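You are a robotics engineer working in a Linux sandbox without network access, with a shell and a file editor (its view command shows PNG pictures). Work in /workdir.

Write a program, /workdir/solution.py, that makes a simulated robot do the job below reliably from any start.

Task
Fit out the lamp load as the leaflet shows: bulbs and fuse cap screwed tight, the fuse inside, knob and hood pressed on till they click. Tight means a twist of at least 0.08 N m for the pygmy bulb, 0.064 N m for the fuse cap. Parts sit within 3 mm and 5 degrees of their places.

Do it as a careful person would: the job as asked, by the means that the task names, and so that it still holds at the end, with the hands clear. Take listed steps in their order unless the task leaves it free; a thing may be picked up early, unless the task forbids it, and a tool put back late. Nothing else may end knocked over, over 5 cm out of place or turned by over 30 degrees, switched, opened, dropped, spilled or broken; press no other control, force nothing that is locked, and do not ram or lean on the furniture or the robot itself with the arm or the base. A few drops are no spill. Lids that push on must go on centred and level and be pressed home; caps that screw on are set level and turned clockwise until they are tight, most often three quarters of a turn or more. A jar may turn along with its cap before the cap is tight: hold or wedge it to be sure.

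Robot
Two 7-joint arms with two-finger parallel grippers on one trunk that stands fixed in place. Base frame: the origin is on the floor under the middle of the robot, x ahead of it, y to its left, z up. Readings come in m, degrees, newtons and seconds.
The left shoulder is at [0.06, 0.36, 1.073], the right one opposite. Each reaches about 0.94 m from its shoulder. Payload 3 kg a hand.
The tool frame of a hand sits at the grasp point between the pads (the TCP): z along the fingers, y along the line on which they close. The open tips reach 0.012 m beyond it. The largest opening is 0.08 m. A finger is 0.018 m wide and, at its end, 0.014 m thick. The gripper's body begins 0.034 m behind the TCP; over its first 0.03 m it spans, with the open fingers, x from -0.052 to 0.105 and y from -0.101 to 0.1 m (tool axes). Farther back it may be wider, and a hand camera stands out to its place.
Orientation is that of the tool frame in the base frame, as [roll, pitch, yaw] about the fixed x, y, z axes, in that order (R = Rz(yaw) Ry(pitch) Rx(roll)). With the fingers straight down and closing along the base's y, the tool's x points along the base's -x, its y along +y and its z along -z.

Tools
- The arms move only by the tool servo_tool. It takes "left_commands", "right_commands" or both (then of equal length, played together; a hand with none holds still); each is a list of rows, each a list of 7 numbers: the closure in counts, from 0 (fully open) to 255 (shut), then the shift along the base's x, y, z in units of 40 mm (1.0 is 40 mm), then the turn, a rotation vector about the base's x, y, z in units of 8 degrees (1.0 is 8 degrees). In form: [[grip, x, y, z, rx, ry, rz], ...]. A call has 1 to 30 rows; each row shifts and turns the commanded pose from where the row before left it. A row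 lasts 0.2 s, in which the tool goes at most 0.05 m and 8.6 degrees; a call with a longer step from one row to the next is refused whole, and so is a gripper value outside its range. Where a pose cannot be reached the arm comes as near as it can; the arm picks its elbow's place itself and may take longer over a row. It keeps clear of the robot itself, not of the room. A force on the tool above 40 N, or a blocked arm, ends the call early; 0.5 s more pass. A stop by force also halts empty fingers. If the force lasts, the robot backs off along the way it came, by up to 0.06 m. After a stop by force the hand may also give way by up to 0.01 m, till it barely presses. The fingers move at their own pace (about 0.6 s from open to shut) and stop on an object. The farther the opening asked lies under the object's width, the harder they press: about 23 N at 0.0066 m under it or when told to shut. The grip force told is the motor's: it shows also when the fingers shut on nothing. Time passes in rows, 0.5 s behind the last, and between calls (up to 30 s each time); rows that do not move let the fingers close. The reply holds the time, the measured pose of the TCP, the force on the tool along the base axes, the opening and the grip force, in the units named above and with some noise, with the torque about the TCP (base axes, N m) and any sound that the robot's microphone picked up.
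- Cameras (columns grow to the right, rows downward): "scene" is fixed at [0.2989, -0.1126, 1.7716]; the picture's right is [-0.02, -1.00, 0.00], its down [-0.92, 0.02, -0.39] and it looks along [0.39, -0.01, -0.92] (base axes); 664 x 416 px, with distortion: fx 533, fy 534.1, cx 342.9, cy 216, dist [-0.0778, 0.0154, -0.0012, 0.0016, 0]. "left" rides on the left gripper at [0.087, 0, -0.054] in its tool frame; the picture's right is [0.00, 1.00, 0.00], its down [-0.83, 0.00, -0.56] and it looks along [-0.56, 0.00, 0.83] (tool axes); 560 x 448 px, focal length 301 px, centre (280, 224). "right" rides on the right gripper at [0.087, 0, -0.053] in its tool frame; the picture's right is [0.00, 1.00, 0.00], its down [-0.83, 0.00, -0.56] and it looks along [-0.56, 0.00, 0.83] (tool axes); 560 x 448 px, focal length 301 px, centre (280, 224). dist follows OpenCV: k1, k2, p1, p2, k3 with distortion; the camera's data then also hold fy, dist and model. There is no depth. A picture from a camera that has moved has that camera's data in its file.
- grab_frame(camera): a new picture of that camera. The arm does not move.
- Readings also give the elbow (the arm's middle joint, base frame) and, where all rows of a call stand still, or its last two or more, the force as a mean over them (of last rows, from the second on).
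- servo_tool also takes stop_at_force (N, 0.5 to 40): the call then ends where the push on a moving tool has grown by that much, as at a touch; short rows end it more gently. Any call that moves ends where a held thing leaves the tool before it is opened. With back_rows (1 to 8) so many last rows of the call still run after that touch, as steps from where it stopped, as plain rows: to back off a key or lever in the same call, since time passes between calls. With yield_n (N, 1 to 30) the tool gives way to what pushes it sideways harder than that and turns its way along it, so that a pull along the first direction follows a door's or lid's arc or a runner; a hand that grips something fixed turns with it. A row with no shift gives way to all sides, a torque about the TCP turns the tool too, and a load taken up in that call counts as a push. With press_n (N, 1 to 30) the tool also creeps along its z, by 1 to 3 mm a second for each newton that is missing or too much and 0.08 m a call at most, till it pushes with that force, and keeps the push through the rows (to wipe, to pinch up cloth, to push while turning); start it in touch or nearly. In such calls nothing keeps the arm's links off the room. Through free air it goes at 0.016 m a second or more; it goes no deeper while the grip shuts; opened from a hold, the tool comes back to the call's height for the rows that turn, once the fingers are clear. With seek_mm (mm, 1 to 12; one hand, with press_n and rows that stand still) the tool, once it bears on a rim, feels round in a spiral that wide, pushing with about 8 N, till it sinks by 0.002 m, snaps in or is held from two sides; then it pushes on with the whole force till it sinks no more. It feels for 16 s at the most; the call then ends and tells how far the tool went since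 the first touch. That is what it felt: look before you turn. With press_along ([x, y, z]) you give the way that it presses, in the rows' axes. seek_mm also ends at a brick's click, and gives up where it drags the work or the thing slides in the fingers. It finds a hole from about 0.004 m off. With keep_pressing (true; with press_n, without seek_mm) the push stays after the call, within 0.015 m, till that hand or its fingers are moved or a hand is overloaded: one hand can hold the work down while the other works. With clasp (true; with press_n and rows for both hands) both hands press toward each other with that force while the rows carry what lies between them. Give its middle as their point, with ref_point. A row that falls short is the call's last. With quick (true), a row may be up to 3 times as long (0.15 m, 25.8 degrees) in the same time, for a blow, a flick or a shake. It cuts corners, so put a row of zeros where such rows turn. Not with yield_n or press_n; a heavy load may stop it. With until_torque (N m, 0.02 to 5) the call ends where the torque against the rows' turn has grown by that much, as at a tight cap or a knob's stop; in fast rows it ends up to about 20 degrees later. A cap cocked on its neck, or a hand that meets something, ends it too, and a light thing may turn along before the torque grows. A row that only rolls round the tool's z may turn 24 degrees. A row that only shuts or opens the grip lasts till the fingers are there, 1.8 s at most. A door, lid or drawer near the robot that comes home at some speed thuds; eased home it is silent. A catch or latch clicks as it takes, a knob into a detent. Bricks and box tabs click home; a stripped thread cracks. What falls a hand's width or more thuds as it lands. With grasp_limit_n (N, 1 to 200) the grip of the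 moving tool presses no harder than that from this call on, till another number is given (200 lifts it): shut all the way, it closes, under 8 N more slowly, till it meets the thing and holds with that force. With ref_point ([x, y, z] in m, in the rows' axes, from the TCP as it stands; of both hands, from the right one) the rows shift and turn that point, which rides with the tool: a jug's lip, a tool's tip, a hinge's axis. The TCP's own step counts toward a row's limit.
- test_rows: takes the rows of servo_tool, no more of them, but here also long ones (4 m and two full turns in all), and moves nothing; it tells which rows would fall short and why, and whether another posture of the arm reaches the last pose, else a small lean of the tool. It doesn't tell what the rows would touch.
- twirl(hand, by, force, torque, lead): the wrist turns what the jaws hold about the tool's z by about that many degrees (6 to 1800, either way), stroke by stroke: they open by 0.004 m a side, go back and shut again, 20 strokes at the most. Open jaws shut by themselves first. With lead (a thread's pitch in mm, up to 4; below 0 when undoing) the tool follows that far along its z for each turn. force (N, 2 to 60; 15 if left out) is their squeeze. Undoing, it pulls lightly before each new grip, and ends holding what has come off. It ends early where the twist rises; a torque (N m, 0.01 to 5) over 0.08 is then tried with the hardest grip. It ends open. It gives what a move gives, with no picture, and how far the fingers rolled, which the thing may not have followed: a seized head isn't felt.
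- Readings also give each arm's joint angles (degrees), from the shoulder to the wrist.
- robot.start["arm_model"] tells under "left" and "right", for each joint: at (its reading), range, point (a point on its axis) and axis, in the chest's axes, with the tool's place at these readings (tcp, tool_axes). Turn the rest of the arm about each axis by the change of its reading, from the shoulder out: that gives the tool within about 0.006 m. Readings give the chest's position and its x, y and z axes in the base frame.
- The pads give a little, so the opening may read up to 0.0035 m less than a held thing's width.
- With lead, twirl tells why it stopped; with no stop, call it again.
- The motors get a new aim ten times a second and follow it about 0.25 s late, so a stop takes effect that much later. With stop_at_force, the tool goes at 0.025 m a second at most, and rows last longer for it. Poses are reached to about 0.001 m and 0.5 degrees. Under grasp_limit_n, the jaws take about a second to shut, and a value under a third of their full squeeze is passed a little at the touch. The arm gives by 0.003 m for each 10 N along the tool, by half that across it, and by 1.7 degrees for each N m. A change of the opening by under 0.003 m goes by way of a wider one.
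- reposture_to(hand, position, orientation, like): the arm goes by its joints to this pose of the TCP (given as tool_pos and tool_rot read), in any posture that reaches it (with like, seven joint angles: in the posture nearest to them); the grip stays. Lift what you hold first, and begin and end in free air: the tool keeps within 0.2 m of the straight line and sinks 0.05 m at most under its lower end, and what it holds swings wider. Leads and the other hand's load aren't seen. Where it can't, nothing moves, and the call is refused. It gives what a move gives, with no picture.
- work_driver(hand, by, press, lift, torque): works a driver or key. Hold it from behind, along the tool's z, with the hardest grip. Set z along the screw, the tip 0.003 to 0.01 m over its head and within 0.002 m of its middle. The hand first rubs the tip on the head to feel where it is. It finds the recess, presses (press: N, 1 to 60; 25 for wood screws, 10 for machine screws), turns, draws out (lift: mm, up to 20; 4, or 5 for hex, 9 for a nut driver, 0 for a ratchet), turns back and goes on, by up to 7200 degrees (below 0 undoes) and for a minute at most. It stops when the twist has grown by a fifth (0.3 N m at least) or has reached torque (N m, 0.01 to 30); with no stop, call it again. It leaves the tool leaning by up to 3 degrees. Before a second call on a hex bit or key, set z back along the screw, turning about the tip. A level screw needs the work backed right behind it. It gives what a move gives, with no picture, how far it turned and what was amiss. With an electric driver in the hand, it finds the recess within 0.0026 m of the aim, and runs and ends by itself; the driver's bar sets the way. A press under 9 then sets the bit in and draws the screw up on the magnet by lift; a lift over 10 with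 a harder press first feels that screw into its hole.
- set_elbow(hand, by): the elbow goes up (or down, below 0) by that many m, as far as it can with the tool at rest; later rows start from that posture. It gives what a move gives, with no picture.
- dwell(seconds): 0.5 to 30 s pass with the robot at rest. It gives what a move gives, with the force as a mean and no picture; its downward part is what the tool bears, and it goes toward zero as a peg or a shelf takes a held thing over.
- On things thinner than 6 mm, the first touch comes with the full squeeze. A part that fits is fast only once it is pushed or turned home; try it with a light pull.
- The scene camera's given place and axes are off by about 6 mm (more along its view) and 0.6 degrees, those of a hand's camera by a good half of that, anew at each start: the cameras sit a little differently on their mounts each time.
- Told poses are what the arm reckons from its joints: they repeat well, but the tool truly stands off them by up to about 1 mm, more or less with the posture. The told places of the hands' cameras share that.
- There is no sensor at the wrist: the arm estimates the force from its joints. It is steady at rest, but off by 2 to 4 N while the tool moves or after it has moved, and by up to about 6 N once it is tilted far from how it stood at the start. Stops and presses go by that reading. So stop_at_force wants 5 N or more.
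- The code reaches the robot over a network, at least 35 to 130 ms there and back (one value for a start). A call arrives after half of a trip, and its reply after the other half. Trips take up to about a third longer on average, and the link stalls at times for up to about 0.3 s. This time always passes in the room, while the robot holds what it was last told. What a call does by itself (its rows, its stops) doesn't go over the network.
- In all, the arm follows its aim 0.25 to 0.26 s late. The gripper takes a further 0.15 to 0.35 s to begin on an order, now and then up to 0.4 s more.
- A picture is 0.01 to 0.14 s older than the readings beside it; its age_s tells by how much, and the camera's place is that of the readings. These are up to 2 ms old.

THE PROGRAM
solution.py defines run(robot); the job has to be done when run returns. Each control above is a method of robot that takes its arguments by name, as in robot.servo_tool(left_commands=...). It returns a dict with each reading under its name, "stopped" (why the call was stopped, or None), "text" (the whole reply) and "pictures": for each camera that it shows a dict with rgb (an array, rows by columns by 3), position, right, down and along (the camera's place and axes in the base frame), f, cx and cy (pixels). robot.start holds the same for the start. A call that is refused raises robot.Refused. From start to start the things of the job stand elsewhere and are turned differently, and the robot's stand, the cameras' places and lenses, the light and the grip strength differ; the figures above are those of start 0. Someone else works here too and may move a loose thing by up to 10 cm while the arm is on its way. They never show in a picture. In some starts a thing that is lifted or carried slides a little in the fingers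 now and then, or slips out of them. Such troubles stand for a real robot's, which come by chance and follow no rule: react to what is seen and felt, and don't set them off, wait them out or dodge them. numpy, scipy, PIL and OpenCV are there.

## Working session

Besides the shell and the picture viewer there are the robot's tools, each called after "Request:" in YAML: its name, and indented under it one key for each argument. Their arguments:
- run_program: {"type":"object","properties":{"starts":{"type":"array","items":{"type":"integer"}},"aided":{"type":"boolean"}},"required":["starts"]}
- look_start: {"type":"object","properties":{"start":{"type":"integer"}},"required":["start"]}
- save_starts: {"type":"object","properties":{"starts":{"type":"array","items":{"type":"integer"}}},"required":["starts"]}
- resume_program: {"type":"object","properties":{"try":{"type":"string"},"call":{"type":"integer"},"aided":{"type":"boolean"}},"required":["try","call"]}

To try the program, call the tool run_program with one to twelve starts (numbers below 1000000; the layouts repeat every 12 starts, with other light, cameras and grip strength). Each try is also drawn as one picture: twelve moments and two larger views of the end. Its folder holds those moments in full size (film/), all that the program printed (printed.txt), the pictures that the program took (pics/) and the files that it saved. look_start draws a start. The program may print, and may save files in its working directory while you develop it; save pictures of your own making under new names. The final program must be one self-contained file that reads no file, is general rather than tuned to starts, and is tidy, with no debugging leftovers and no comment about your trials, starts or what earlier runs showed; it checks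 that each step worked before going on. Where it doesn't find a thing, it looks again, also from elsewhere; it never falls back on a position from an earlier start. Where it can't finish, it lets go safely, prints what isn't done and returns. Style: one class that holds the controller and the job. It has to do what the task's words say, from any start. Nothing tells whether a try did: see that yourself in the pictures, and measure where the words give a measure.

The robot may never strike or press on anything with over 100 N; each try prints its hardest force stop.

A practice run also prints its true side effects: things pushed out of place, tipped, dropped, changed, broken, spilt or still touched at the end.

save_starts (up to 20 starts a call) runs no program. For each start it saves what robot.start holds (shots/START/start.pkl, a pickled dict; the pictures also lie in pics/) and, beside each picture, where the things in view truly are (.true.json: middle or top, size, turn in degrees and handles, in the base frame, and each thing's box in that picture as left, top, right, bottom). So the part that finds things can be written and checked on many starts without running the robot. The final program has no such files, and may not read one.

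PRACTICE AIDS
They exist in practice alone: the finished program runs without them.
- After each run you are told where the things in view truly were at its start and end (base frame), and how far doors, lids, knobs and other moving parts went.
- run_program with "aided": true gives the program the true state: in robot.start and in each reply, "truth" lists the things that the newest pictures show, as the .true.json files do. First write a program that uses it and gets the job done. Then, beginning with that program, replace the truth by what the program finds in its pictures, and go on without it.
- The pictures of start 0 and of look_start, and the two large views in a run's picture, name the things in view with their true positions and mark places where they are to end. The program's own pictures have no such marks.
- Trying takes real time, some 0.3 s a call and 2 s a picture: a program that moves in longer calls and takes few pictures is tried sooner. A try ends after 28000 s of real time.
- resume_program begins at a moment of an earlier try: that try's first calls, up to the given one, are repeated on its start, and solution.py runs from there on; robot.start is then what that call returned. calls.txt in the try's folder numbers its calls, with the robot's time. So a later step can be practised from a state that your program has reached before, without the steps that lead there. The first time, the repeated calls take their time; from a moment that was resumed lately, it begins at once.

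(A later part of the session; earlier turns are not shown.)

Request:
run_program:
  starts: [35,39,41,45,46,48,49,50,52,54,55,56]
  aided: true

```text
start 35: the program ran to its end; ended at 497 s after 195 calls; force stops 0; side effects: none; picture: runs/030_start35/film.png
truly, at the start (base frame, m): slim fuse middle [0.843, 0.196, 0.76], turned -91.0 degrees; pygmy bulb middle [0.702, 0.199, 0.771], turned -91.0 degrees; pygmy bulb middle [0.749, 0.198, 0.771], turned -91.0 degrees; pygmy bulb middle [0.796, 0.197, 0.771], turned -91.0 degrees; fuse cap middle [0.684, 0.086, 0.753], turned -103.0 degrees; cream knob middle [0.712, 0.008, 0.749], turned -88.0 degrees; amber hood middle [0.809, -0.099, 0.78], turned 6.0 degrees; soldering iron middle [0.66, 0.5, 0.802], turned 0.0 degrees; iron cord middle [0.658, 0.429, 0.767]; iron rest middle [0.671, 0.5, 0.789], turned -90.0 degrees; bulb rack middle [0.772, 0.198, 0.748], turned -91.0 degrees; lamp load case middle [0.795, 0.06, 0.772], turned -90.0 degrees; brass wool middle [0.7, 0.6, 0.783], slid to -0.0 (shut 0.0, open 0.012); brass wool pot middle [0.7, 0.6, 0.775], turned -90.0 degrees
truly, at the end (base frame, m): slim fuse middle [0.843, 0.196, 0.76], turned -91.0 degrees; pygmy bulb middle [0.817, 0.014, 0.816], turned 115.0 degrees; pygmy bulb middle [0.822, 0.102, 0.816], turned 125.0 degrees; pygmy bulb middle [0.819, 0.058, 0.816], turned 57.0 degrees; fuse cap middle [0.684, 0.086, 0.753], turned -103.0 degrees; cream knob middle [0.712, 0.008, 0.749], turned -88.0 degrees; amber hood middle [0.809, -0.099, 0.78], turned 6.0 degrees; soldering iron middle [0.66, 0.5, 0.802], turned 0.0 degrees; iron cord middle [0.658, 0.429, 0.767]; iron rest middle [0.671, 0.5, 0.789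], turned -90.0 degrees
truly, parts that move: brass wool slides from 0 (shut) to 12 (open) mm: -0 at the start, -0 to -0 on the way, -0 at the end; top drawer unit drawer slides from 0 (shut) to 485 (open) mm: 0 at the start, 0 to 0 on the way, 0 at the end; temperature dial turns from 0 (shut) to 240 (open) degrees: 0 at the start, 0 to 0 on the way, 0 at the end
Stopped: the bulb does not screw tight. Not done: bulb, fuse, fuse cap, knob, hood
t 497 wall 712 calls 195

start 39: the program ran to its end; ended at 704 s after 334 calls; force stops 0; side effects: none; picture: runs/030_start39/film.png
truly, at the start (base frame, m): slim fuse middle [0.902, 0.216, 0.76], turned -86.0 degrees; pygmy bulb middle [0.761, 0.205, 0.771], turned -86.0 degrees; pygmy bulb middle [0.808, 0.209, 0.771], turned -86.0 degrees; pygmy bulb middle [0.855, 0.212, 0.771], turned -86.0 degrees; fuse cap middle [0.705, 0.007, 0.753], turned -110.0 degrees; cream knob middle [0.683, 0.064, 0.749], turned -86.0 degrees; amber hood middle [0.762, -0.101, 0.78], turned 6.0 degrees; soldering iron middle [0.66, 0.5, 0.802], turned 0.0 degrees; iron cord middle [0.658, 0.429, 0.767]; iron rest middle [0.671, 0.5, 0.789], turned -90.0 degrees; leaflet middle [0.867, -0.382, 0.873], turned -91.0 degrees; brass wool middle [0.7, 0.6, 0.783], slid to -0.0 (shut 0.0, open 0.012); brass wool pot middle [0.7, 0.6, 0.775], turned -90.0 degrees; temperature dial middle [0.836, 0.499, 0.79], turned to 0.0 degrees (shut 0.0, open 240.0); soldering station switch middle [0.855, 0.553, 0.798], slid to 0.0 (shut 0.0, open 0.01); bulb rack middle [0.831, 0.211, 0.748], turned -86.0 degrees
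truly, at the end (base frame, m): pygmy bulb middle [0.815, 0.014, 0.816], turned 122.0 degrees; pygmy bulb middle [0.82, 0.102, 0.816], turned 130.0 degrees; pygmy bulb middle [0.818, 0.058, 0.816], turned 84.0 degrees; fuse cap middle [0.77, 0.119, 0.801], turned -56.0 degrees; cream knob middle [0.764, 0.003, 0.79], turned -69.0 degrees; amber hood middle [0.818, 0.058, 0.817], turned -93.0 degrees; soldering iron middle [0.66, 0.5, 0.802], turned 0.0 degrees; iron cord middle [0.658, 0.429, 0.767]; iron rest middle [0.671, 0.5, 0.789], turned -90.0 degrees
truly, parts that move: brass wool slides from 0 (shut) to 12 (open) mm: -0 at the start, -0 to -0 on the way, -0 at the end; temperature dial turns from 0 (shut) to 240 (open) degrees: 0 at the start, 0 to 0 on the way, 0 at the end; soldering station switch slides from 0 (shut) to 10 (open) mm: 0 at the start, 0 to 0 on the way, 0 at the end; top drawer unit drawer slides from 0 (shut) to 485 (open) mm: 0 at the start, 0 to 0 on the way, 0 at the end; bottom left parts cabinet drawer slides from 0 (shut) to 125 (open) mm: 0 at the start, 0 to 0 on the way, 0 at the end; middle left parts cabinet drawer slides from 0 (shut) to 125 (open) mm: 0 at the start, 0 to 0 on the way, 0 at the end; middle drawer unit drawer slides from 0 (shut) to 485 (open) mm: 0 at the start, 0 to 0 on the way, 0 at the end
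t 704 wall 1092 calls 334

start 41: the program ran to its end; ended at 681 s after 306 calls; force stops 0; side effects: none; picture: runs/030_start41/film.png
truly, at the start (base frame, m): slim fuse middle [0.902, 0.221, 0.76], turned -92.0 degrees; pygmy bulb middle [0.761, 0.226, 0.771], turned -92.0 degrees; pygmy bulb middle [0.808, 0.225, 0.771], turned -92.0 degrees; pygmy bulb middle [0.855, 0.223, 0.771], turned -92.0 degrees; fuse cap middle [0.671, 0.075, 0.753], turned -86.0 degrees; cream knob middle [0.701, 0.025, 0.749], turned -88.0 degrees; amber hood middle [0.781, -0.106, 0.78], turned 9.0 degrees; iron cord middle [0.658, 0.429, 0.767]; soldering iron middle [0.66, 0.5, 0.802], turned 0.0 degrees; iron rest middle [0.671, 0.5, 0.789], turned -90.0 degrees; leaflet middle [0.899, -0.383, 0.873], turned -90.0 degrees; bulb rack middle [0.831, 0.224, 0.748], turned -92.0 degrees; lamp load case middle [0.795, 0.06, 0.772], turned -90.0 degrees
truly, at the end (base frame, m): pygmy bulb middle [0.816, 0.014, 0.816], turned 118.0 degrees; pygmy bulb middle [0.82, 0.102, 0.816], turned 128.0 degrees; pygmy bulb middle [0.818, 0.058, 0.816], turned 58.0 degrees; fuse cap middle [0.77, 0.119, 0.801], turned -39.0 degrees; cream knob middle [0.764, 0.003, 0.79], turned -81.0 degrees; amber hood middle [0.818, 0.058, 0.817], turned -93.0 degrees; soldering iron middle [0.66, 0.5, 0.802], turned 0.0 degrees; iron cord middle [0.658, 0.429, 0.767]; iron rest middle [0.671, 0.5, 0.789], turned -90.0 degrees
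truly, parts that move: top drawer unit drawer slides from 0 (shut) to 485 (open) mm: 0 at the start, 0 to 0 on the way, 0 at the end; bottom left parts cabinet drawer slides from 0 (shut) to 125 (open) mm: 0 at the start, 0 to 0 on the way, 0 at the end; middle left parts cabinet drawer slides from 0 (shut) to 125 (open) mm: 0 at the start, 0 to 0 on the way, 0 at the end; middle drawer unit drawer slides from 0 (shut) to 485 (open) mm: 0 at the start, 0 to 0 on the way, 0 at the end
t 681 wall 1009 calls 306

start 45: the program ran to its end; ended at 432 s after 172 calls; force stops 0; side effects: none; picture: runs/030_start45/film.png
truly, at the start (base frame, m): slim fuse middle [0.841, 0.243, 0.76], turned -92.0 degrees; pygmy bulb middle [0.7, 0.247, 0.771], turned -92.0 degrees; pygmy bulb middle [0.747, 0.245, 0.771], turned -92.0 degrees; pygmy bulb middle [0.794, 0.244, 0.771], turned -92.0 degrees; fuse cap middle [0.709, 0.158, 0.753], turned -88.0 degrees; cream knob middle [0.685, 0.052, 0.749], turned -103.0 degrees; amber hood middle [0.781, -0.099, 0.78], turned -8.0 degrees; test button middle [0.527, 0.936, 0.796], slid to -0.0 (shut 0.0, open 0.002); red tray middle [0.615, 0.855, 0.771], turned -88.0 degrees; tester power switch middle [0.531, 0.98, 0.798], slid to 0.0 (shut 0.0, open 0.01); soldering iron middle [0.66, 0.5, 0.802], turned 0.0 degrees; lamp load case middle [0.795, 0.06, 0.772], turned -90.0 degrees; triac tester middle [0.555, 0.985, 0.778], turned -96.0 degrees; brass wool middle [0.7, 0.6, 0.783], slid to -0.0 (shut 0.0, open 0.012)
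truly, at the end (base frame, m): pygmy bulb middle [0.817, 0.014, 0.816], turned 118.0 degrees; pygmy bulb middle [0.822, 0.102, 0.816], turned 126.0 degrees; pygmy bulb middle [0.819, 0.058, 0.816], turned 58.0 degrees; fuse cap middle [0.709, 0.158, 0.753], turned -88.0 degrees; cream knob middle [0.685, 0.052, 0.749], turned -103.0 degrees; amber hood middle [0.781, -0.099, 0.78], turned -8.0 degrees; soldering iron middle [0.66, 0.5, 0.802], turned 0.0 degrees; iron cord middle [0.658, 0.429, 0.767]; iron rest middle [0.671, 0.5, 0.789], turned -90.0 degrees
truly, parts that move: test button slides from 0 (shut) to 2 (open) mm: -0 at the start, -0 to -0 on the way, -0 at the end; tester power switch slides from 0 (shut) to 10 (open) mm: 0 at the start, 0 to 0 on the way, 0 at the end; brass wool slides from 0 (shut) to 12 (open) mm: -0 at the start, -0 to -0 on the way, -0 at the end; top drawer unit drawer slides from 0 (shut) to 485 (open) mm: 0 at the start, 0 to 0 on the way, 0 at the end; top middle parts cabinet drawer slides from 0 (shut) to 125 (open) mm: 0 at the start, 0 to 0 on the way, 0 at the end; temperature dial turns from 0 (shut) to 240 (open) degrees: 0 at the start, 0 to 0 on the way, 0 at the end; soldering station switch slides from 0 (shut) to 10 (open) mm: 0 at the start, 0 to 0 on the way, 0 at the end
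Stopped: the bulb does not screw tight. Not done: bulb, fuse, fuse cap, knob, hood
t 432 wall 641 calls 172

start 46: the program ran to its end; ended at 768 s after 341 calls; force stops 0; side effects: none; picture: runs/030_start46/film.png
truly, at the start (base frame, m): slim fuse middle [0.853, 0.213, 0.76], turned -85.0 degrees; pygmy bulb middle [0.713, 0.2, 0.771], turned -85.0 degrees; pygmy bulb middle [0.76, 0.205, 0.771], turned -85.0 degrees; pygmy bulb middle [0.807, 0.209, 0.771], turned -85.0 degrees; fuse cap middle [0.667, 0.139, 0.753], turned -90.0 degrees; cream knob middle [0.689, 0.059, 0.749], turned -55.0 degrees; amber hood middle [0.82, -0.088, 0.78], turned -1.0 degrees; iron cord middle [0.658, 0.429, 0.767]; soldering iron middle [0.66, 0.5, 0.802], turned 0.0 degrees; iron rest middle [0.67, 0.5, 0.789], turned -90.0 degrees; bulb rack middle [0.783, 0.207, 0.748], turned -85.0 degrees; brass wool middle [0.7, 0.6, 0.783], slid to -0.0 (shut 0.0, open 0.012); lamp load case middle [0.795, 0.06, 0.772], turned -90.0 degrees; brass wool pot middle [0.7, 0.6, 0.775], turned -90.0 degrees
truly, at the end (base frame, m): pygmy bulb middle [0.814, 0.017, 0.816], turned 123.0 degrees; pygmy bulb middle [0.82, 0.104, 0.816], turned 130.0 degrees; pygmy bulb middle [0.817, 0.06, 0.816], turned 64.0 degrees; fuse cap middle [0.77, 0.122, 0.801], turned -41.0 degrees; cream knob middle [0.763, 0.006, 0.79], turned -38.0 degrees; amber hood middle [0.817, 0.06, 0.817], turned -93.0 degrees; soldering iron middle [0.66, 0.5, 0.802], turned 0.0 degrees; iron cord middle [0.658, 0.429, 0.767]; iron rest middle [0.67, 0.5, 0.789], turned -90.0 degrees; leaflet middle [0.81, -0.384, 0.873], turned -91.0 degrees
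truly, parts that move: brass wool slides from 0 (shut) to 12 (open) mm: -0 at the start, -0 to -0 on the way, -0 at the end; top drawer unit drawer slides from 0 (shut) to 485 (open) mm: 0 at the start, 0 to 0 on the way, 0 at the end; top middle parts cabinet drawer slides from 0 (shut) to 125 (open) mm: 0 at the start, 0 to 0 on the way, 0 at the end; middle middle parts cabinet drawer slides from 0 (shut) to 125 (open) mm: 0 at the start, 0 to 0 on the way, 0 at the end; bottom left parts cabinet drawer slides from 0 (shut) to 125 (open) mm: 0 at the start, 0 to 0 on the way, 0 at the end; middle drawer unit drawer slides from 0 (shut) to 485 (open) mm: 0 at the start, 0 to 0 on the way, 0 at the end; top right parts cabinet drawer slides from 0 (shut) to 125 (open) mm: 0 at the start, 0 to 0 on the way, 0 at the end
t 768 wall 1127 calls 341

start 48: the program ran to its end; ended at 676 s after 329 calls; force stops 0; side effects: none; picture: runs/030_start48/film.png
truly, at the start (base frame, m): slim fuse middle [0.837, 0.224, 0.76], turned -88.0 degrees; pygmy bulb middle [0.696, 0.218, 0.771], turned -88.0 degrees; pygmy bulb middle [0.743, 0.22, 0.771], turned -88.0 degrees; pygmy bulb middle [0.79, 0.222, 0.771], turned -88.0 degrees; fuse cap middle [0.681, 0.076, 0.753], turned -95.0 degrees; cream knob middle [0.687, -0.016, 0.749], turned -91.0 degrees; amber hood middle [0.751, -0.105, 0.78], turned 11.0 degrees; soldering iron middle [0.66, 0.5, 0.802], turned 0.0 degrees; iron cord middle [0.658, 0.429, 0.767]; lamp load case middle [0.795, 0.06, 0.772], turned -90.0 degrees; leaflet middle [0.899, -0.383, 0.873], turned -90.0 degrees; iron rest middle [0.67, 0.5, 0.789], turned -90.0 degrees; bulb rack middle [0.766, 0.221, 0.748], turned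 -88.0 degrees; temperature dial middle [0.836, 0.499, 0.79], turned to 0.0 degrees (shut 0.0, open 240.0); brass wool middle [0.7, 0.6, 0.783], slid to -0.0 (shut 0.0, open 0.012); brass wool pot middle [0.7, 0.6, 0.775], turned -90.0 degrees
truly, at the end (base frame, m): pygmy bulb middle [0.813, 0.014, 0.816], turned 120.0 degrees; pygmy bulb middle [0.818, 0.101, 0.816], turned 129.0 degrees; pygmy bulb middle [0.816, 0.057, 0.816], turned 57.0 degrees; fuse cap middle [0.768, 0.118, 0.801], turned -49.0 degrees; cream knob middle [0.761, 0.003, 0.79], turned -74.0 degrees; amber hood middle [0.816, 0.057, 0.817], turned -93.0 degrees; soldering iron middle [0.66, 0.5, 0.802], turned 0.0 degrees; iron cord middle [0.658, 0.429, 0.767]; iron rest middle [0.67, 0.5, 0.789], turned -90.0 degrees
truly, parts that move: temperature dial turns from 0 (shut) to 240 (open) degrees: 0 at the start, 0 to 0 on the way, 0 at the end; brass wool slides from 0 (shut) to 12 (open) mm: -0 at the start, -0 to -0 on the way, -0 at the end; top drawer unit drawer slides from 0 (shut) to 485 (open) mm: 0 at the start, 0 to 0 on the way, 0 at the end; top middle parts cabinet drawer slides from 0 (shut) to 125 (open) mm: 0 at the start, 0 to 0 on the way, 0 at the end; middle drawer unit drawer slides from 0 (shut) to 485 (open) mm: 0 at the start, 0 to 0 on the way, 0 at the end
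t 676 wall 1069 calls 329

start 49: the program ran to its end; ended at 513 s after 193 calls; force stops 0; side effects: none; picture: runs/030_start49/film.png
truly, at the start (base frame, m): slim fuse middle [0.876, 0.194, 0.76], turned -97.0 degrees; pygmy bulb middle [0.736, 0.211, 0.771], turned -97.0 degrees; pygmy bulb middle [0.782, 0.205, 0.771], turned -97.0 degrees; pygmy bulb middle [0.829, 0.2, 0.771], turned -97.0 degrees; fuse cap middle [0.697, 0.14, 0.753], turned -66.0 degrees; cream knob middle [0.697, 0.068, 0.749], turned -98.0 degrees; amber hood middle [0.741, -0.094, 0.78], turned 5.0 degrees; test button middle [0.527, 0.936, 0.796], slid to -0.0 (shut 0.0, open 0.002); soldering iron middle [0.66, 0.5, 0.802], turned 0.0 degrees; red tray middle [0.615, 0.855, 0.771], turned -88.0 degrees; tester power switch middle [0.531, 0.98, 0.798], slid to 0.0 (shut 0.0, open 0.01); leaflet middle [0.899, -0.383, 0.873], turned -90.0 degrees; triac tester middle [0.555, 0.985, 0.778], turned -96.0 degrees; brass wool middle [0.7, 0.6, 0.783], slid to -0.0 (shut 0.0, open 0.012); brass wool pot middle [0.7, 0.6, 0.775], turned -90.0 degrees; lamp load case middle [0.795, 0.06, 0.772], turned -90.0 degrees
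truly, at the end (base frame, m): slim fuse middle [0.876, 0.194, 0.76], turned -97.0 degrees; pygmy bulb middle [0.816, 0.014, 0.816], turned 113.0 degrees; pygmy bulb middle [0.819, 0.102, 0.816], turned 121.0 degrees; pygmy bulb middle [0.818, 0.058, 0.816], turned 73.0 degrees; fuse cap middle [0.697, 0.14, 0.753], turned -66.0 degrees; cream knob middle [0.697, 0.068, 0.749], turned -98.0 degrees; amber hood middle [0.741, -0.094, 0.78], turned 5.0 degrees; soldering iron middle [0.66, 0.5, 0.802], turned 0.0 degrees; iron cord middle [0.658, 0.429, 0.767]; iron rest middle [0.671, 0.5, 0.789], turned -90.0 degrees
truly, parts that move: test button slides from 0 (shut) to 2 (open) mm: -0 at the start, -0 to -0 on the way, -0 at the end; tester power switch slides from 0 (shut) to 10 (open) mm: 0 at the start, 0 to 0 on the way, 0 at the end; brass wool slides from 0 (shut) to 12 (open) mm: -0 at the start, -0 to -0 on the way, -0 at the end; top drawer unit drawer slides from 0 (shut) to 485 (open) mm: 0 at the start, 0 to 0 on the way, 0 at the end; top middle parts cabinet drawer slides from 0 (shut) to 125 (open) mm: 0 at the start, 0 to 0 on the way, 0 at the end; middle middle parts cabinet drawer slides from 0 (shut) to 125 (open) mm: 0 at the start, 0 to 0 on the way, 0 at the end; middle left parts cabinet drawer slides from 0 (shut) to 125 (open) mm: 0 at the start, 0 to 0 on the way, 0 at the end; top left parts cabinet drawer slides from 0 (shut) to 125 (open) mm: 0 at the start, 0 to 0 on the way, 0 at the end
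Stopped: the bulb does not screw tight. Not done: bulb, fuse, fuse cap, knob, hood
t 513 wall 784 calls 193

start 50: the program ran to its end; ended at 461 s after 192 calls; force stops 0; side effects: none; picture: runs/030_start50/film.png
truly, at the start (base frame, m): slim fuse middle [0.868, 0.24, 0.76], turned -84.0 degrees; pygmy bulb middle [0.727, 0.226, 0.771], turned -84.0 degrees; pygmy bulb middle [0.774, 0.231, 0.771], turned -84.0 degrees; pygmy bulb middle [0.821, 0.235, 0.771], turned -84.0 degrees; fuse cap middle [0.706, 0.172, 0.753], turned -79.0 degrees; cream knob middle [0.661, 0.031, 0.749], turned -114.0 degrees; amber hood middle [0.77, -0.112, 0.78], turned -3.0 degrees; iron cord middle [0.658, 0.429, 0.767]; soldering iron middle [0.66, 0.5, 0.802], turned 0.0 degrees; iron rest middle [0.67, 0.5, 0.789], turned -90.0 degrees; bulb rack middle [0.797, 0.233, 0.748], turned -84.0 degrees; lamp load case middle [0.795, 0.06, 0.772], turned -90.0 degrees; temperature dial middle [0.836, 0.499, 0.79], turned to 0.0 degrees (shut 0.0, open 240.0); brass wool middle [0.7, 0.6, 0.783], slid to -0.0 (shut 0.0, open 0.012); brass wool pot middle [0.7, 0.6, 0.775], turned -90.0 degrees; soldering station switch middle [0.855, 0.553, 0.798], slid to 0.0 (shut 0.0, open 0.01)
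truly, at the end (base frame, m): slim fuse middle [0.868, 0.24, 0.76], turned -84.0 degrees; pygmy bulb middle [0.818, 0.014, 0.816], turned 123.0 degrees; pygmy bulb middle [0.823, 0.102, 0.816], turned 131.0 degrees; pygmy bulb middle [0.82, 0.058, 0.816], turned 64.0 degrees; fuse cap middle [0.706, 0.172, 0.753], turned -79.0 degrees; cream knob middle [0.661, 0.031, 0.749], turned -114.0 degrees; amber hood middle [0.77, -0.112, 0.78], turned -3.0 degrees; iron cord middle [0.658, 0.429, 0.767]; iron rest middle [0.67, 0.5, 0.789], turned -90.0 degrees
truly, parts that move: temperature dial turns from 0 (shut) to 240 (open) degrees: 0 at the start, 0 to 0 on the way, 0 at the end; brass wool slides from 0 (shut) to 12 (open) mm: -0 at the start, -0 to -0 on the way, -0 at the end; soldering station switch slides from 0 (shut) to 10 (open) mm: 0 at the start, 0 to 0 on the way, 0 at the end; top drawer unit drawer slides from 0 (shut) to 485 (open) mm: 0 at the start, 0 to 0 on the way, 0 at the end; top middle parts cabinet drawer slides from 0 (shut) to 125 (open) mm: 0 at the start, 0 to 0 on the way, 0 at the end
Stopped: the bulb does not screw tight. Not done: bulb, fuse, fuse cap, knob, hood
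t 461 wall 715 calls 192

start 52: the program ran to its end; ended at 669 s after 307 calls; force stops 0; side effects: none; picture: runs/030_start52/film.png
truly, at the start (base frame, m): slim fuse middle [0.821, 0.202, 0.76], turned -102.0 degrees; pygmy bulb middle [0.683, 0.23, 0.771], turned -102.0 degrees; pygmy bulb middle [0.729, 0.221, 0.771], turned -102.0 degrees; pygmy bulb middle [0.775, 0.211, 0.771], turned -102.0 degrees; fuse cap middle [0.659, 0.093, 0.753], turned -112.0 degrees; cream knob middle [0.671, 0.003, 0.749], turned -82.0 degrees; amber hood middle [0.762, -0.106, 0.78], turned -9.0 degrees; soldering iron middle [0.66, 0.5, 0.802], turned 0.0 degrees; iron cord middle [0.658, 0.429, 0.767]; iron rest middle [0.671, 0.5, 0.789], turned -90.0 degrees; lamp load case middle [0.795, 0.06, 0.772], turned -90.0 degrees
truly, at the end (base frame, m): pygmy bulb middle [0.814, 0.014, 0.816], turned 93.0 degrees; pygmy bulb middle [0.819, 0.102, 0.816], turned 117.0 degrees; pygmy bulb middle [0.816, 0.058, 0.816], turned 48.0 degrees; fuse cap middle [0.768, 0.118, 0.801], turned -55.0 degrees; cream knob middle [0.762, 0.003, 0.79], turned -65.0 degrees; amber hood middle [0.816, 0.058, 0.817], turned -93.0 degrees; soldering iron middle [0.66, 0.5, 0.802], turned 0.0 degrees; iron cord middle [0.658, 0.429, 0.767]; iron rest middle [0.671, 0.5, 0.789], turned -90.0 degrees
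truly, parts that move: top drawer unit drawer slides from 0 (shut) to 485 (open) mm: 0 at the start, 0 to 0 on the way, 0 at the end; top middle parts cabinet drawer slides from 0 (shut) to 125 (open) mm: 0 at the start, 0 to 0 on the way, 0 at the end; temperature dial turns from 0 (shut) to 240 (open) degrees: 0 at the start, 0 to 0 on the way, 0 at the end; soldering station switch slides from 0 (shut) to 10 (open) mm: 0 at the start, 0 to 0 on the way, 0 at the end; middle middle parts cabinet drawer slides from 0 (shut) to 125 (open) mm: 0 at the start, 0 to 0 on the way, 0 at the end; middle drawer unit drawer slides from 0 (shut) to 485 (open) mm: 0 at the start, 0 to 0 on the way, 0 at the end
t 669 wall 1008 calls 307

start 54: the program ran to its end; ended at 682 s after 333 calls; force stops 0; side effects: none; picture: runs/030_start54/film.png
truly, at the start (base frame, m): slim fuse middle [0.831, 0.23, 0.76], turned -88.0 degrees; pygmy bulb middle [0.69, 0.224, 0.771], turned -88.0 degrees; pygmy bulb middle [0.737, 0.226, 0.771], turned -88.0 degrees; pygmy bulb middle [0.784, 0.228, 0.771], turned -88.0 degrees; fuse cap middle [0.657, 0.118, 0.753], turned -69.0 degrees; cream knob middle [0.688, 0.022, 0.749], turned -58.0 degrees; amber hood middle [0.792, -0.093, 0.78], turned -12.0 degrees; iron cord middle [0.658, 0.429, 0.767]; soldering iron middle [0.66, 0.5, 0.802], turned 0.0 degrees; bulb rack middle [0.76, 0.227, 0.748], turned -88.0 degrees; iron rest middle [0.67, 0.5, 0.789], turned -90.0 degrees; lamp load case middle [0.795, 0.06, 0.772], turned -90.0 degrees; temperature dial middle [0.836, 0.499, 0.79], turned to 0.0 degrees (shut 0.0, open 240.0); brass wool middle [0.7, 0.6, 0.783], slid to -0.0 (shut 0.0, open 0.012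); brass wool pot middle [0.7, 0.6, 0.775], turned -90.0 degrees; leaflet middle [0.899, -0.383, 0.873], turned -90.0 degrees
truly, at the end (base frame, m): pygmy bulb middle [0.814, 0.015, 0.816], turned 122.0 degrees; pygmy bulb middle [0.818, 0.103, 0.816], turned 130.0 degrees; pygmy bulb middle [0.816, 0.059, 0.816], turned 58.0 degrees; fuse cap middle [0.768, 0.119, 0.801], turned -23.0 degrees; cream knob middle [0.762, 0.003, 0.79], turned -41.0 degrees; amber hood middle [0.816, 0.059, 0.817], turned -93.0 degrees; soldering iron middle [0.66, 0.5, 0.802], turned 0.0 degrees; iron cord middle [0.658, 0.429, 0.767]; iron rest middle [0.67, 0.5, 0.789], turned -90.0 degrees
truly, parts that move: temperature dial turns from 0 (shut) to 240 (open) degrees: 0 at the start, 0 to 0 on the way, 0 at the end; brass wool slides from 0 (shut) to 12 (open) mm: -0 at the start, -0 to -0 on the way, -0 at the end; soldering station switch slides from 0 (shut) to 10 (open) mm: 0 at the start, 0 to 0 on the way, 0 at the end; top drawer unit drawer slides from 0 (shut) to 485 (open) mm: 0 at the start, 0 to 0 on the way, 0 at the end; middle drawer unit drawer slides from 0 (shut) to 485 (open) mm: 0 at the start, 0 to 0 on the way, 0 at the end
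t 682 wall 1000 calls 333

start 55: the program ran to its end; ended at 416 s after 160 calls; force stops 0; side effects: none; picture: runs/030_start55/film.png
truly, at the start (base frame, m): slim fuse middle [0.83, 0.195, 0.76], turned -104.0 degrees; pygmy bulb middle [0.693, 0.23, 0.771], turned -104.0 degrees; pygmy bulb middle [0.739, 0.218, 0.771], turned -104.0 degrees; pygmy bulb middle [0.784, 0.207, 0.771], turned -104.0 degrees; fuse cap middle [0.657, 0.048, 0.753], turned -72.0 degrees; cream knob middle [0.674, -0.024, 0.749], turned -115.0 degrees; amber hood middle [0.81, -0.09, 0.78], turned -10.0 degrees; leaflet middle [0.91, -0.381, 0.873], turned -90.0 degrees; iron cord middle [0.658, 0.429, 0.767]; soldering iron middle [0.66, 0.5, 0.802], turned 0.0 degrees; lamp load case middle [0.795, 0.06, 0.772], turned -90.0 degrees; bulb rack middle [0.761, 0.213, 0.748], turned -104.0 degrees; iron rest middle [0.671, 0.5, 0.789], turned -90.0 degrees
truly, at the end (base frame, m): slim fuse middle [0.83, 0.195, 0.76], turned -104.0 degrees; pygmy bulb middle [0.817, 0.013, 0.816], turned 105.0 degrees; pygmy bulb middle [0.822, 0.101, 0.816], turned 113.0 degrees; pygmy bulb middle [0.82, 0.057, 0.818], turned -39.0 degrees; fuse cap middle [0.657, 0.048, 0.753], turned -72.0 degrees; cream knob middle [0.674, -0.024, 0.749], turned -115.0 degrees; amber hood middle [0.81, -0.09, 0.78], turned -10.0 degrees; soldering iron middle [0.66, 0.5, 0.802], turned 0.0 degrees; iron cord middle [0.658, 0.429, 0.767]; iron rest middle [0.671, 0.5, 0.789], turned -90.0 degrees
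truly, parts that move: top drawer unit drawer slides from 0 (shut) to 485 (open) mm: 0 at the start, 0 to 0 on the way, 0 at the end; top middle parts cabinet drawer slides from 0 (shut) to 125 (open) mm: 0 at the start, 0 to 0 on the way, 0 at the end; middle middle parts cabinet drawer slides from 0 (shut) to 125 (open) mm: 0 at the start, 0 to 0 on the way, 0 at the end; top right parts cabinet drawer slides from 0 (shut) to 125 (open) mm: 0 at the start, 0 to 0 on the way, 0 at the end; temperature dial turns from 0 (shut) to 240 (open) degrees: 0 at the start, 0 to 0 on the way, 0 at the end; soldering station switch slides from 0 (shut) to 10 (open) mm: 0 at the start, 0 to 0 on the way, 0 at the end; bottom middle parts cabinet drawer slides from 0 (shut) to 125 (open) mm: 0 at the start, 0 to 0 on the way, 0 at the end
Stopped: the bulb does not screw tight. Not done: bulb, fuse, fuse cap, knob, hood
t 416 wall 620 calls 160

start 56: the program ran to its end; ended at 709 s after 321 calls; force stops 0; side effects: none; picture: runs/030_start56/film.png
truly, at the start (base frame, m): pygmy bulb middle [0.666, 0.206, 0.771], turned -85.0 degrees; pygmy bulb middle [0.713, 0.211, 0.771], turned -85.0 degrees; pygmy bulb middle [0.759, 0.215, 0.771], turned -85.0 degrees; fuse cap middle [0.705, 0.08, 0.753], turned -124.0 degrees; cream knob middle [0.671, 0.028, 0.749], turned -129.0 degrees; amber hood middle [0.737, -0.087, 0.78], turned 0.0 degrees; iron cord middle [0.658, 0.429, 0.767]; soldering iron middle [0.66, 0.5, 0.802], turned 0.0 degrees; leaflet middle [0.931, -0.384, 0.873], turned -92.0 degrees; bulb rack middle [0.735, 0.213, 0.748], turned -85.0 degrees; iron rest middle [0.671, 0.5, 0.789], turned -90.0 degrees; lamp load case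 middle [0.795, 0.06, 0.772], turned -90.0 degrees
truly, at the end (base frame, m): pygmy bulb middle [0.814, 0.014, 0.816], turned 124.0 degrees; pygmy bulb middle [0.817, 0.102, 0.816], turned 134.0 degrees; pygmy bulb middle [0.816, 0.058, 0.816], turned 65.0 degrees; fuse cap middle [0.767, 0.117, 0.801], turned -81.0 degrees; cream knob middle [0.763, 0.001, 0.79], turned -110.0 degrees; amber hood middle [0.816, 0.058, 0.817], turned -92.0 degrees; soldering iron middle [0.66, 0.5, 0.802], turned 0.0 degrees; iron cord middle [0.658, 0.429, 0.767]; iron rest middle [0.671, 0.5, 0.789], turned -90.0 degrees
truly, parts that move: top drawer unit drawer slides from 0 (shut) to 485 (open) mm: 0 at the start, 0 to 0 on the way, 0 at the end; top middle parts cabinet drawer slides from 0 (shut) to 125 (open) mm: 0 at the start, 0 to 0 on the way, 0 at the end; middle middle parts cabinet drawer slides from 0 (shut) to 125 (open) mm: 0 at the start, 0 to 0 on the way, 0 at the end; brass wool slides from 0 (shut) to 12 (open) mm: -0 at the start, -0 to -0 on the way, -0 at the end; middle left parts cabinet drawer slides from 0 (shut) to 125 (open) mm: 0 at the start, 0 to 0 on the way, 0 at the end; bottom left parts cabinet drawer slides from 0 (shut) to 125 (open) mm: 0 at the start, 0 to 0 on the way, 0 at the end; middle drawer unit drawer slides from 0 (shut) to 485 (open) mm: 0 at the start, 0 to 0 on the way, 0 at the end
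t 709 wall 1028 calls 321
```

```bash
cd /workdir/dev; for s in 35 45 49 50 55; do echo "== $s"; awk '/>> screw bulb/{n++} n==3' ../runs/030_start$s/log.txt | grep "height_in_seat\|until_torque" | cut -c1-230; done
```

```text
== 35
 height_in_seat bulb -> 53.53 0.85/516 0.86/516 0.89/37 (819.7 58.0 792.6) h-93.5 t0.1  err(0.7 -0.0 -0.5) true yaw -97.0 tilt 0 
 height_in_seat bulb -> 51.29 0.85/529 0.85/529 0.87/31 (819.4 57.9 790.3) h-93.5 t0.1  err(0.3 -0.2 -0.7) true yaw -25.0 tilt 0 
 height_in_seat bulb -> None 0.84/544 0.84/544 0.00/0 (819.5 57.6 790.4) h-93.6 t0.1  err(0.4 -0.4 1.3) true yaw 57.0 tilt 0 
== 45
 height_in_seat bulb -> 53.52 0.91/537 0.91/537 1.00/37 (819.4 56.8 792.8) h-93.1 t0.1  err(0.4 -1.2 -0.2) true yaw -97.0 tilt 0 
 height_in_seat bulb -> 51.23 0.91/562 0.91/562 1.00/29 (819.5 56.9 790.4) h-93.0 t0.1  err(0.5 -1.1 -0.7) true yaw -26.0 tilt 0 
 height_in_seat bulb -> None 0.91/556 0.91/556 0.00/0 (819.4 57.1 790.3) h-93.0 t0.1  err(0.5 -1.0 1.3) true yaw 58.0 tilt 0 
== 49
 height_in_seat bulb -> 53.6 0.91/589 0.91/589 1.00/36 (817.9 58.2 792.5) h-91.0 t0.2  err(-0.0 -0.9 -1.5) true yaw -59.0 tilt 0 
 height_in_seat bulb -> 51.52 0.90/586 0.90/586 0.97/35 (817.7 58.4 790.7) h-91.1 t0.2  err(-0.3 -0.7 -1.3) true yaw 38.0 tilt 0 
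 height_in_seat bulb -> 49.53 0.91/592 0.91/592 1.00/20 (817.6 58.5 788.5) h-91.1 t0.3  err(0.6 -0.6 -1.5) true yaw 139.0 tilt 0 
   #173 462s servo5 {'until_torque': 0.11} (817.4 59.3 833.1) 25/-79 F 1.7 2.0 3.7 Mz -0.13 E(385 351 1103) w25.1 14.5 off 0.1 1.0 0.6|-0.1 0.1 0.2 
 height_in_seat bulb -> 48.88 0.89/587 0.89/587 1.00/11 (817.6 58.1 787.9) h-91.3 t0.2  err(-0.4 -1.0 -1.1) true yaw 74.0 tilt 0 
   #180 480s servo5 {'until_torque': 0.11} (817.4 58.6 832.0) 25/-80 F 3.7 0.1 0.9 Mz -0.13 E(385 351 1100) w25.1 14.2 off 0.0 0.6 0.1|-0.3 -0.0 -0.1 
 height_in_seat bulb -> 48.82 0.90/587 0.90/587 1.00/10 (817.5 57.8 788.0) h-91.7 t0.2  err(-0.5 -0.4 -1.0) true yaw 73.0 tilt 0 
   #187 498s servo5 {'until_torque': 0.11} (817.5 58.2 833.1) 25/-80 F 2.5 2.9 2.0 Mz -0.03 E(385 350 1099) w25.1 13.2 off 0.2 0.6 1.1|-0.1 0.0 -0.2 
 height_in_seat bulb -> None 0.90/589 0.89/589 0.00/0 (817.8 57.4 787.7) h-92.1 t0.2  err(-0.2 -0.7 -1.3) true yaw 73.0 tilt 0 
== 50
 height_in_seat bulb -> 53.39 0.90/580 0.90/580 0.97/33 (820.6 59.0 792.2) h-92.4 t0.2  err(0.6 1.0 -0.8) true yaw -92.0 tilt 0 
 height_in_seat bulb -> 51.13 0.90/578 0.90/578 0.97/32 (820.8 59.0 789.8) h-92.4 t0.2  err(0.7 -0.0 -1.2) true yaw -21.0 tilt 0 
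 height_in_seat bulb -> 49.13 0.91/579 0.91/579 1.00/8 (820.8 59.0 788.2) h-92.4 t0.2  err(0.8 -0.1 -0.8) true yaw 65.0 tilt 0 
   #186 449s servo5 {'until_torque': 0.11} (821.0 59.0 832.9) 25/-41 F -1.2 0.1 2.3 Mz -0.04 E(371 313 1160) w25.2 15.0 off 0.4 -0.0 0.7|-0.2 -0.0 39.4 ['stopped in row 2 (left hand): the torque grew by the amount asked; the comma
 height_in_seat bulb -> None 0.90/580 0.90/580 0.00/0 (820.9 58.9 788.2) h-93.1 t0.2  err(-0.1 0.8 -0.9) true yaw 64.0 tilt 0 
== 55
 height_in_seat bulb -> 53.55 0.90/464 0.90/464 1.00/35 (820.3 56.1 792.8) h-93.1 t0.2  err(0.2 -1.0 -0.3) true yaw -111.0 tilt 0 
 height_in_seat bulb -> None 0.90/473 0.90/473 0.00/0 (819.9 55.9 792.9) h-93.2 t0.2  err(0.9 -1.2 1.8) true yaw -38.0 tilt 0 
```

```bash
cd /workdir/dev; for s in 35 39 41 45 46 48 49 50 52 54 55 56; do echo "== $s"; grep ">> screw\|until_torque" ../runs/030_start$s/log.txt | sed "s/>> screw/\n/; s/#[0-9]* [0-9]*s wall.*//; s/.*servo\([0-9]\) {'until_torque': [0-9.]*} ([^)]*) \([^ ]*\) F.*Mz \([^ ]*\) E.* w[0-9.]* \([0-9.]*\) off.*|[^ ]* [^ ]* \([^ ]*\) \(.\{0,18\}\).*/[\2 Mz \3 sq \4 \6]/" | tr '\n' ' ' | sed "s/\['stopped in//g"; echo; done; awk '/>> screw bulb/{n++} n==3' ../runs/030_start49/log.txt | cut -c1-190 | head -60
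```

```text
== 35
  bulb  [20/-18 Mz 0.06 sq 13.2 ] [21/-18 Mz 0.08 sq 16.3 ] [20/-12 Mz -0.05 sq 16.1  row 5]   bulb  [20/-12 Mz 0.0 sq 12.5 ] [20/-12 Mz 0.0 sq 15.9  row 5]   bulb  
== 39
  bulb  [20/17 Mz -0.28 sq 14.0  row 2]   bulb  [20/24 Mz -0.02 sq 13.8  row 3]   bulb  [20/-80 Mz -0.05 sq 13.2  row 5]   fuse cap  [20/-13 Mz -0.02 sq 12.6 ] [20/25 Mz -0.21 sq 16.2  row 2] 
== 41
  bulb  [20/-18 Mz 0.08 sq 15.2  row 5]   bulb  [20/12 Mz -0.04 sq 15.0  row 3]   bulb  [20/-74 Mz 0.01 sq 14.6  row 5]   fuse cap  [20/-12 Mz 0.18 sq 15.4 ] [20/-12 Mz 0.03 sq 15.0  row 5] 
== 45
  bulb  [20/14 Mz -0.1 sq 12.1  row 3]   bulb  [20/19 Mz -0.15 sq 12.9  row 2]   bulb  
== 46
  bulb  [20/21 Mz -0.22 sq 13.1  row 2]   bulb  [20/28 Mz 0.09 sq 12.1  row 2]   bulb  [20/-80 Mz 0.12 sq 12.8  row 5]   fuse cap  [20/-12 Mz 0.19 sq 13.8 ] [20/26 Mz -0.01 sq 16.4  row 2] 
== 48
  bulb  [20/20 Mz 0.01 sq 14.4  row 2]   bulb  [20/26 Mz -0.1 sq 15.4  row 2]   bulb  [25/-66 Mz -0.04 sq 14.5  row 4]   fuse cap  [20/10 Mz -0.04 sq 15.7  row 3] 
== 49
  bulb  [20/21 Mz -0.05 sq 14.7  row 2]   bulb  [20/-10 Mz -0.03 sq 14.6  row 5]   bulb  [25/-79 Mz -0.13 sq 14.5 ] [25/-80 Mz -0.13 sq 14.2 ] [25/-80 Mz -0.03 sq 13.2 ] 
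== 50
  bulb  [20/22 Mz 0.02 sq 14.9  row 2]   bulb  [20/28 Mz -0.02 sq 15.2  row 2]   bulb  [25/-41 Mz -0.04 sq 15.0  row 2] 
== 52
  bulb  [20/14 Mz -0.29 sq 15.0  row 3]   bulb  [20/28 Mz 0.05 sq 14.6  row 2]   bulb  [20/-41 Mz 0.08 sq 14.3  row 2]   fuse cap  [20/20 Mz 0.08 sq 14.1  row 3] 
== 54
  bulb  [21/18 Mz -0.06 sq 15.4  row 2]   bulb  [20/26 Mz -0.09 sq 15.0  row 2]   bulb  [25/-41 Mz -0.01 sq 14.1  row 2]   fuse cap  [20/26 Mz -0.21 sq 14.5  row 2] 
== 55
  bulb  [20/20 Mz 0.05 sq 15.5  row 2]   bulb  [20/28 Mz -0.02 sq 15.1  row 2]   bulb  
== 56
  bulb  [20/18 Mz 0.06 sq 13.6 ['head pan, tilt: ]   bulb  [20/28 Mz -0.05 sq 12.9 ['head pan, tilt: ]   bulb  [20/-41 Mz -0.14 sq 13.1 ['head pan, tilt: ]   fuse cap  [20/24 Mz 0.03 sq 14.7 ['head pan, tilt: ] 
>> screw bulb #132 343s wall 527
   #133 348s servo9 {'grasp_limit_n': 15} (817.7 58.9 839.0) 25/-39 F 0.1 1.1 1.0 Mz -0.13 E(372 324 1162) w25.3 15.2 off -0.2 0.4 0.3|0.1 0.1 0.1 
   #134 350s servo7  (817.3 58.7 838.7) 25/-91 F 2.8 -0.3 1.8 Mz -0.19 E(384 327 1095) w25.3 15.2 off -0.3 0.2 0.4|-0.1 0.2 0.1 
   #135 354s servo9 {'grasp_limit_n': 15} (817.8 58.7 838.8) 25/-39 F 0.5 -0.2 1.3 Mz -0.13 E(373 326 1161) w25.3 15.3 off -0.1 0.2 0.5|0.0 -0.1 -0.1 
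   #136 356s servo7  (817.4 58.6 838.5) 25/-91 F 0.4 -0.6 4.8 Mz -0.17 E(384 326 1093) w25.3 15.0 off -0.2 0.1 0.6|0.0 0.2 0.0 
   #137 360s servo9 {'grasp_limit_n': 15} (817.9 58.8 837.9) 25/-39 F 0.0 -0.8 0.9 Mz -0.3 E(373 327 1160) w25.3 15.0 off 0.0 0.3 -0.0|-0.1 -0.1 -0.1 
   #138 362s servo7  (817.5 58.5 837.6) 25/-91 F -0.3 1.3 1.6 Mz -0.14 E(384 326 1092) w25.3 15.6 off -0.1 0.0 0.1|0.1 0.3 -0.0 
   #139 367s servo9 {'grasp_limit_n': 15} (818.0 58.7 837.6) 25/-39 F 0.5 -0.2 2.4 Mz -0.11 E(373 327 1159) w25.3 15.3 off 0.1 0.2 0.1|-0.0 0.1 -0.0 
   #140 369s servo7  (817.3 58.6 837.4) 25/-91 F 0.3 1.9 -0.4 Mz -0.18 E(384 327 1092) w25.3 15.1 off -0.3 0.1 0.3|0.0 0.1 -0.0 
   #141 373s servo9 {'grasp_limit_n': 15} (817.6 59.1 837.6) 25/-39 F 0.7 0.7 0.1 Mz -0.26 E(374 329 1158) w25.1 15.2 off -0.3 0.6 0.5|-0.3 0.1 0.1 
   #142 375s servo7  (817.3 59.0 837.3) 24/-91 F 0.5 0.9 3.5 Mz 0.03 E(384 327 1092) w25.1 15.1 off -0.3 0.5 0.6|0.3 0.2 0.0 
   #143 grab_frame
 track case -> True 0.91/589 0.91/589 (795.9 58.8 738.9) h-1.0 t0.2  err(-0.1 -0.3 0.7) true yaw -91.0 tilt 0 
 height_in_seat bulb -> 53.6 0.91/589 0.91/589 1.00/36 (817.9 58.2 792.5) h-91.0 t0.2  err(-0.0 -0.9 -1.5) true yaw -59.0 tilt 0 
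   #144 379s servo9 {'grasp_limit_n': 15} (818.0 58.5 836.9) 25/-39 F 0.7 -0.2 0.5 Mz -0.11 E(374 328 1158) w25.1 14.9 off 0.0 0.5 0.4|-0.1 -0.0 0.2 
   #145 381s servo7  (817.5 58.1 836.8) 25/-91 F -0.8 0.8 4.2 Mz -0.13 E(384 327 1090) w25.1 14.8 off -0.1 0.0 0.7|0.0 0.3 -0.0 
   #146 386s servo9 {'grasp_limit_n': 15} (817.9 58.6 836.6) 25/-39 F 0.7 0.8 0.7 Mz -0.13 E(374 330 1157) w25.1 15.4 off -0.1 0.6 0.5|-0.2 0.0 -0.2 
   #147 388s servo7  (817.4 58.3 836.3) 25/-91 F 2.8 1.2 3.1 Mz -0.17 E(384 328 1091) w25.1 15.0 off -0.2 0.2 0.6|0.2 0.1 -0.2 
   #148 392s servo9 {'grasp_limit_n': 15} (818.1 58.6 836.0) 25/-39 F 0.3 0.0 0.0 Mz -0.16 E(374 330 1156) w25.1 15.8 off 0.1 0.6 0.3|-0.2 0.1 0.1 
   #149 394s servo7  (817.4 58.4 835.6) 24/-91 F 2.2 -0.1 1.1 Mz -0.12 E(384 327 1090) w25.1 15.5 off -0.2 0.3 0.3|0.3 0.3 0.2 
   #150 398s servo9 {'grasp_limit_n': 15} (818.4 58.3 835.9) 25/-39 F 1.0 -0.5 2.3 Mz -0.04 E(375 330 1155) w25.1 14.9 off 0.4 0.3 0.6|-0.1 0.2 0.1 
   #151 400s servo7  (817.5 58.1 835.7) 25/-91 F -0.7 0.7 4.4 Mz -0.06 E(384 326 1088) w25.1 14.9 off -0.1 0.0 0.8|0.2 0.3 -0.4 
   #152 404s servo9 {'grasp_limit_n': 15} (818.7 58.3 835.9) 25/-39 F -0.5 0.3 2.9 Mz -0.11 E(375 331 1154) w25.1 15.3 off 0.7 0.2 1.0|-0.3 0.1 0.1 
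   #153 406s servo7  (817.2 57.7 835.4) 25/-91 F 1.2 -2.9 4.4 Mz -0.15 E(385 328 1089) w25.1 15.6 off -0.5 -0.4 0.9|0.0 0.0 -0.3 
   #154 grab_frame
 track case -> True 0.90/586 0.90/586 (795.6 59.0 739.3) h-1.1 t0.2  err(-0.3 -0.1 1.1) true yaw -91.0 tilt 0 
 height_in_seat bulb -> 51.52 0.90/586 0.90/586 0.97/35 (817.7 58.4 790.7) h-91.1 t0.2  err(-0.3 -0.7 -1.3) true yaw 38.0 tilt 0 
   #155 411s servo9 {'grasp_limit_n': 15} (818.2 58.8 834.9) 25/-39 F 0.2 0.7 -0.3 Mz -0.16 E(375 332 1154) w24.8 15.3 off 0.4 0.6 0.2|-0.0 0.2 0.1 
   #156 413s servo7  (817.4 58.2 834.8) 25/-91 F 1.2 -1.1 1.3 Mz -0.14 E(385 328 1088) w25.1 15.0 off 0.0 0.0 0.5|0.1 0.1 -0.1 
   #157 418s servo9 {'grasp_limit_n': 15} (818.2 58.4 834.7) 25/-39 F 0.3 0.9 1.1 Mz -0.12 E(376 333 1153) w24.8 15.4 off 0.4 0.2 0.4|-0.1 0.2 0.1 
   #158 420s servo7  (817.3 58.1 834.5) 25/-91 F 0.0 -0.1 2.9 Mz -0.1 E(385 327 1087) w25.1 15.3 off -0.1 -0.1 0.6|0.2 0.1 -0.2 
   #159 424s servo9 {'grasp_limit_n': 15} (818.0 58.6 834.2) 25/-39 F 1.0 -0.9 0.9 Mz -0.22 E(376 334 1152) w24.8 15.2 off 0.2 0.3 0.3|-0.1 -0.0 0.1 
   #160 427s servo7  (817.3 58.3 833.7) 25/-91 F 0.8 -0.2 1.6 Mz -0.11 E(385 328 1087) w24.8 15.1 off -0.2 0.0 0.2|0.0 0.2 -0.1 
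   #161 431s servo9 {'grasp_limit_n': 15} (818.1 58.6 834.2) 25/-39 F 1.3 -0.2 1.1 Mz -0.14 E(376 333 1152) w25.1 15.1 off 0.3 0.3 0.7|0.1 0.0 0.1 
   #162 433s servo7  (817.4 58.2 834.1) 25/-91 F 0.2 0.3 4.0 Mz 0.0 E(385 329 1084) w25.1 15.0 off -0.1 -0.1 1.0|0.0 0.2 -0.2 
   #163 437s servo9 {'grasp_limit_n': 15} (818.3 58.3 833.3) 25/-39 F 0.2 -0.8 0.9 Mz -0.04 E(377 336 1150) w25.1 15.1 off 0.5 0.0 0.2|-0.1 -0.2 0.0 
   #164 438s servo7  (817.4 58.0 833.1) 25/-91 F 0.4 -1.5 3.7 Mz -0.11 E(385 328 1084) w25.1 15.1 off -0.1 -0.3 0.4|0.0 0.3 -0.0 
   #165 grab_frame
 track case -> True 0.91/592 0.91/592 (795.5 59.1 739.0) h-1.1 t0.3  err(-0.4 -0.0 0.8) true yaw -91.0 tilt 0 
 height_in_seat bulb -> 49.53 0.91/592 0.91/592 1.00/20 (817.6 58.5 788.5) h-91.1 t0.3  err(0.6 -0.6 -1.5) true yaw 139.0 tilt 0 
   #166 443s servo9 {'grasp_limit_n': 15} (817.9 58.9 832.9) 25/-39 F -2.1 -0.2 -0.1 Mz 0.08 E(376 336 1150) w25.1 15.7 off 0.3 0.6 0.4|-0.0 0.0 -0.2 
   #167 445s servo7  (817.5 58.8 832.7) 25/-91 F 0.8 -0.3 1.1 Mz -0.06 E(385 328 1085) w24.8 15.3 off 0.2 0.4 0.2|0.2 0.3 0.2 
   #168 448s servo9 {'grasp_limit_n': 15} (817.6 59.1 833.2) 25/-39 F -0.4 -0.3 1.5 Mz -0.08 E(376 336 1151) w25.1 15.0 off 0.0 0.8 0.7|0.0 -0.2 0.1 
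   #169 450s servo7  (817.6 59.3 832.7) 25/-91 F -1.8 2.7 3.2 Mz 0.02 E(385 329 1085) w25.3 14.9 off 0.3 0.9 0.2|-0.0 0.3 -0.1 
   #170 454s servo9 {'grasp_limit_n': 15} (817.9 58.8 832.7) 25/-39 F 0.1 0.8 1.7 Mz -0.09 E(377 337 1150) w25.3 15.1 off 0.3 0.5 0.2|-0.2 -0.2 0.0 
   #171 456s servo7  (817.4 59.4 832.9) 25/-91 F 1.6 3.8 1.9 Mz 0.07 E(385 331 1084) w25.3 15.2 off 0.1 1.0 0.4|0.2 0.2 0.1 
   #172 461s servo9 {'grasp_limit_n': 15} (817.9 58.7 833.0) 25/-39 F -0.9 -0.5 3.1 Mz -0.19 E(377 339 1148) w25.3 15.3 off 0.3 0.4 0.5|0.0 -0.2 0.1 
   #173 462s servo5 {'until_torque': 0.11} (817.4 59.3 833.1) 25/-79 F 1.7 2.0 3.7 Mz -0.13 E(385 351 1103) w25.1 14.5 off 0.1 1.0 0.6|-0.1 0.1 0.2 
   #174 466s servo7 {'grasp_limit_n': 15} (817.8 58.7 833.0) 25/-39 F -0.4 1.7 2.3 Mz -0.08 E(377 339 1148) w25.3 15.0 off 0.2 0.4 0.5|0.0 0.1 -0.1 
   #175 468s servo7  (817.5 59.1 832.8) 25/-91 F -0.7 0.2 1.7 Mz 0.34 E(385 331 1084) w25.3 15.6 off 0.2 0.7 0.3|-0.0 0.2 0.0 
   #176 grab_frame
 track case -> True 0.89/587 0.89/587 (795.6 58.8 739.1) h-1.3 t0.2  err(-0.4 -0.3 0.9) true yaw -91.0 tilt 0 
 height_in_seat bulb -> 48.88 0.89/587 0.89/587 1.00/11 (817.6 58.1 787.9) h-91.3 t0.2  err(-0.4 -1.0 -1.1) true yaw 74.0 tilt 0 
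   #177 472s servo9 {'grasp_limit_n': 17} (818.1 58.4 831.7) 25/-39 F 0.1 0.8 1.6 Mz -0.13 E(377 339 1147) w25.3 15.1 off 0.5 0.4 -0.2|-0.3 -0.1 -0.1 
   #178 474s servo7  (817.4 59.0 832.1) 25/-91 F 2.5 2.9 1.8 Mz -0.06 E(385 332 1084) w25.3 15.3 off 0.1 0.9 0.2|-0.2 0.1 0.3 
   #179 478s servo9 {'grasp_limit_n': 17} (817.9 58.6 831.6) 25/-39 F -0.7 -1.2 1.0 Mz -0.13 E(378 340 1146) w25.3 14.5 off 0.3 0.6 -0.3|-0.1 -0.1 0.1 
   #180 480s servo5 {'until_torque': 0.11} (817.4 58.6 832.0) 25/-80 F 3.7 0.1 0.9 Mz -0.13 E(385 351 1100) w25.1 14.2 off 0.0 0.6 0.1|-0.3 -0.0 -0.1 
   #181 484s servo7 {'grasp_limit_n': 17} (817.8 58.3 831.7) 25/-40 F 3.8 -0.3 1.1 Mz -0.09 E(378 341 1146) w25.3 15.1 off 0.2 0.3 -0.2|0.1 -0.0 -0.2 
   #182 486s servo7  (817.4 59.0 832.5) 25/-91 F 1.9 0.7 1.7 Mz 0.04 E(385 331 1083) w25.3 15.0 off 0.1 0.9 0.6|0.2 0.1 0.2 
   #183 grab_frame
```

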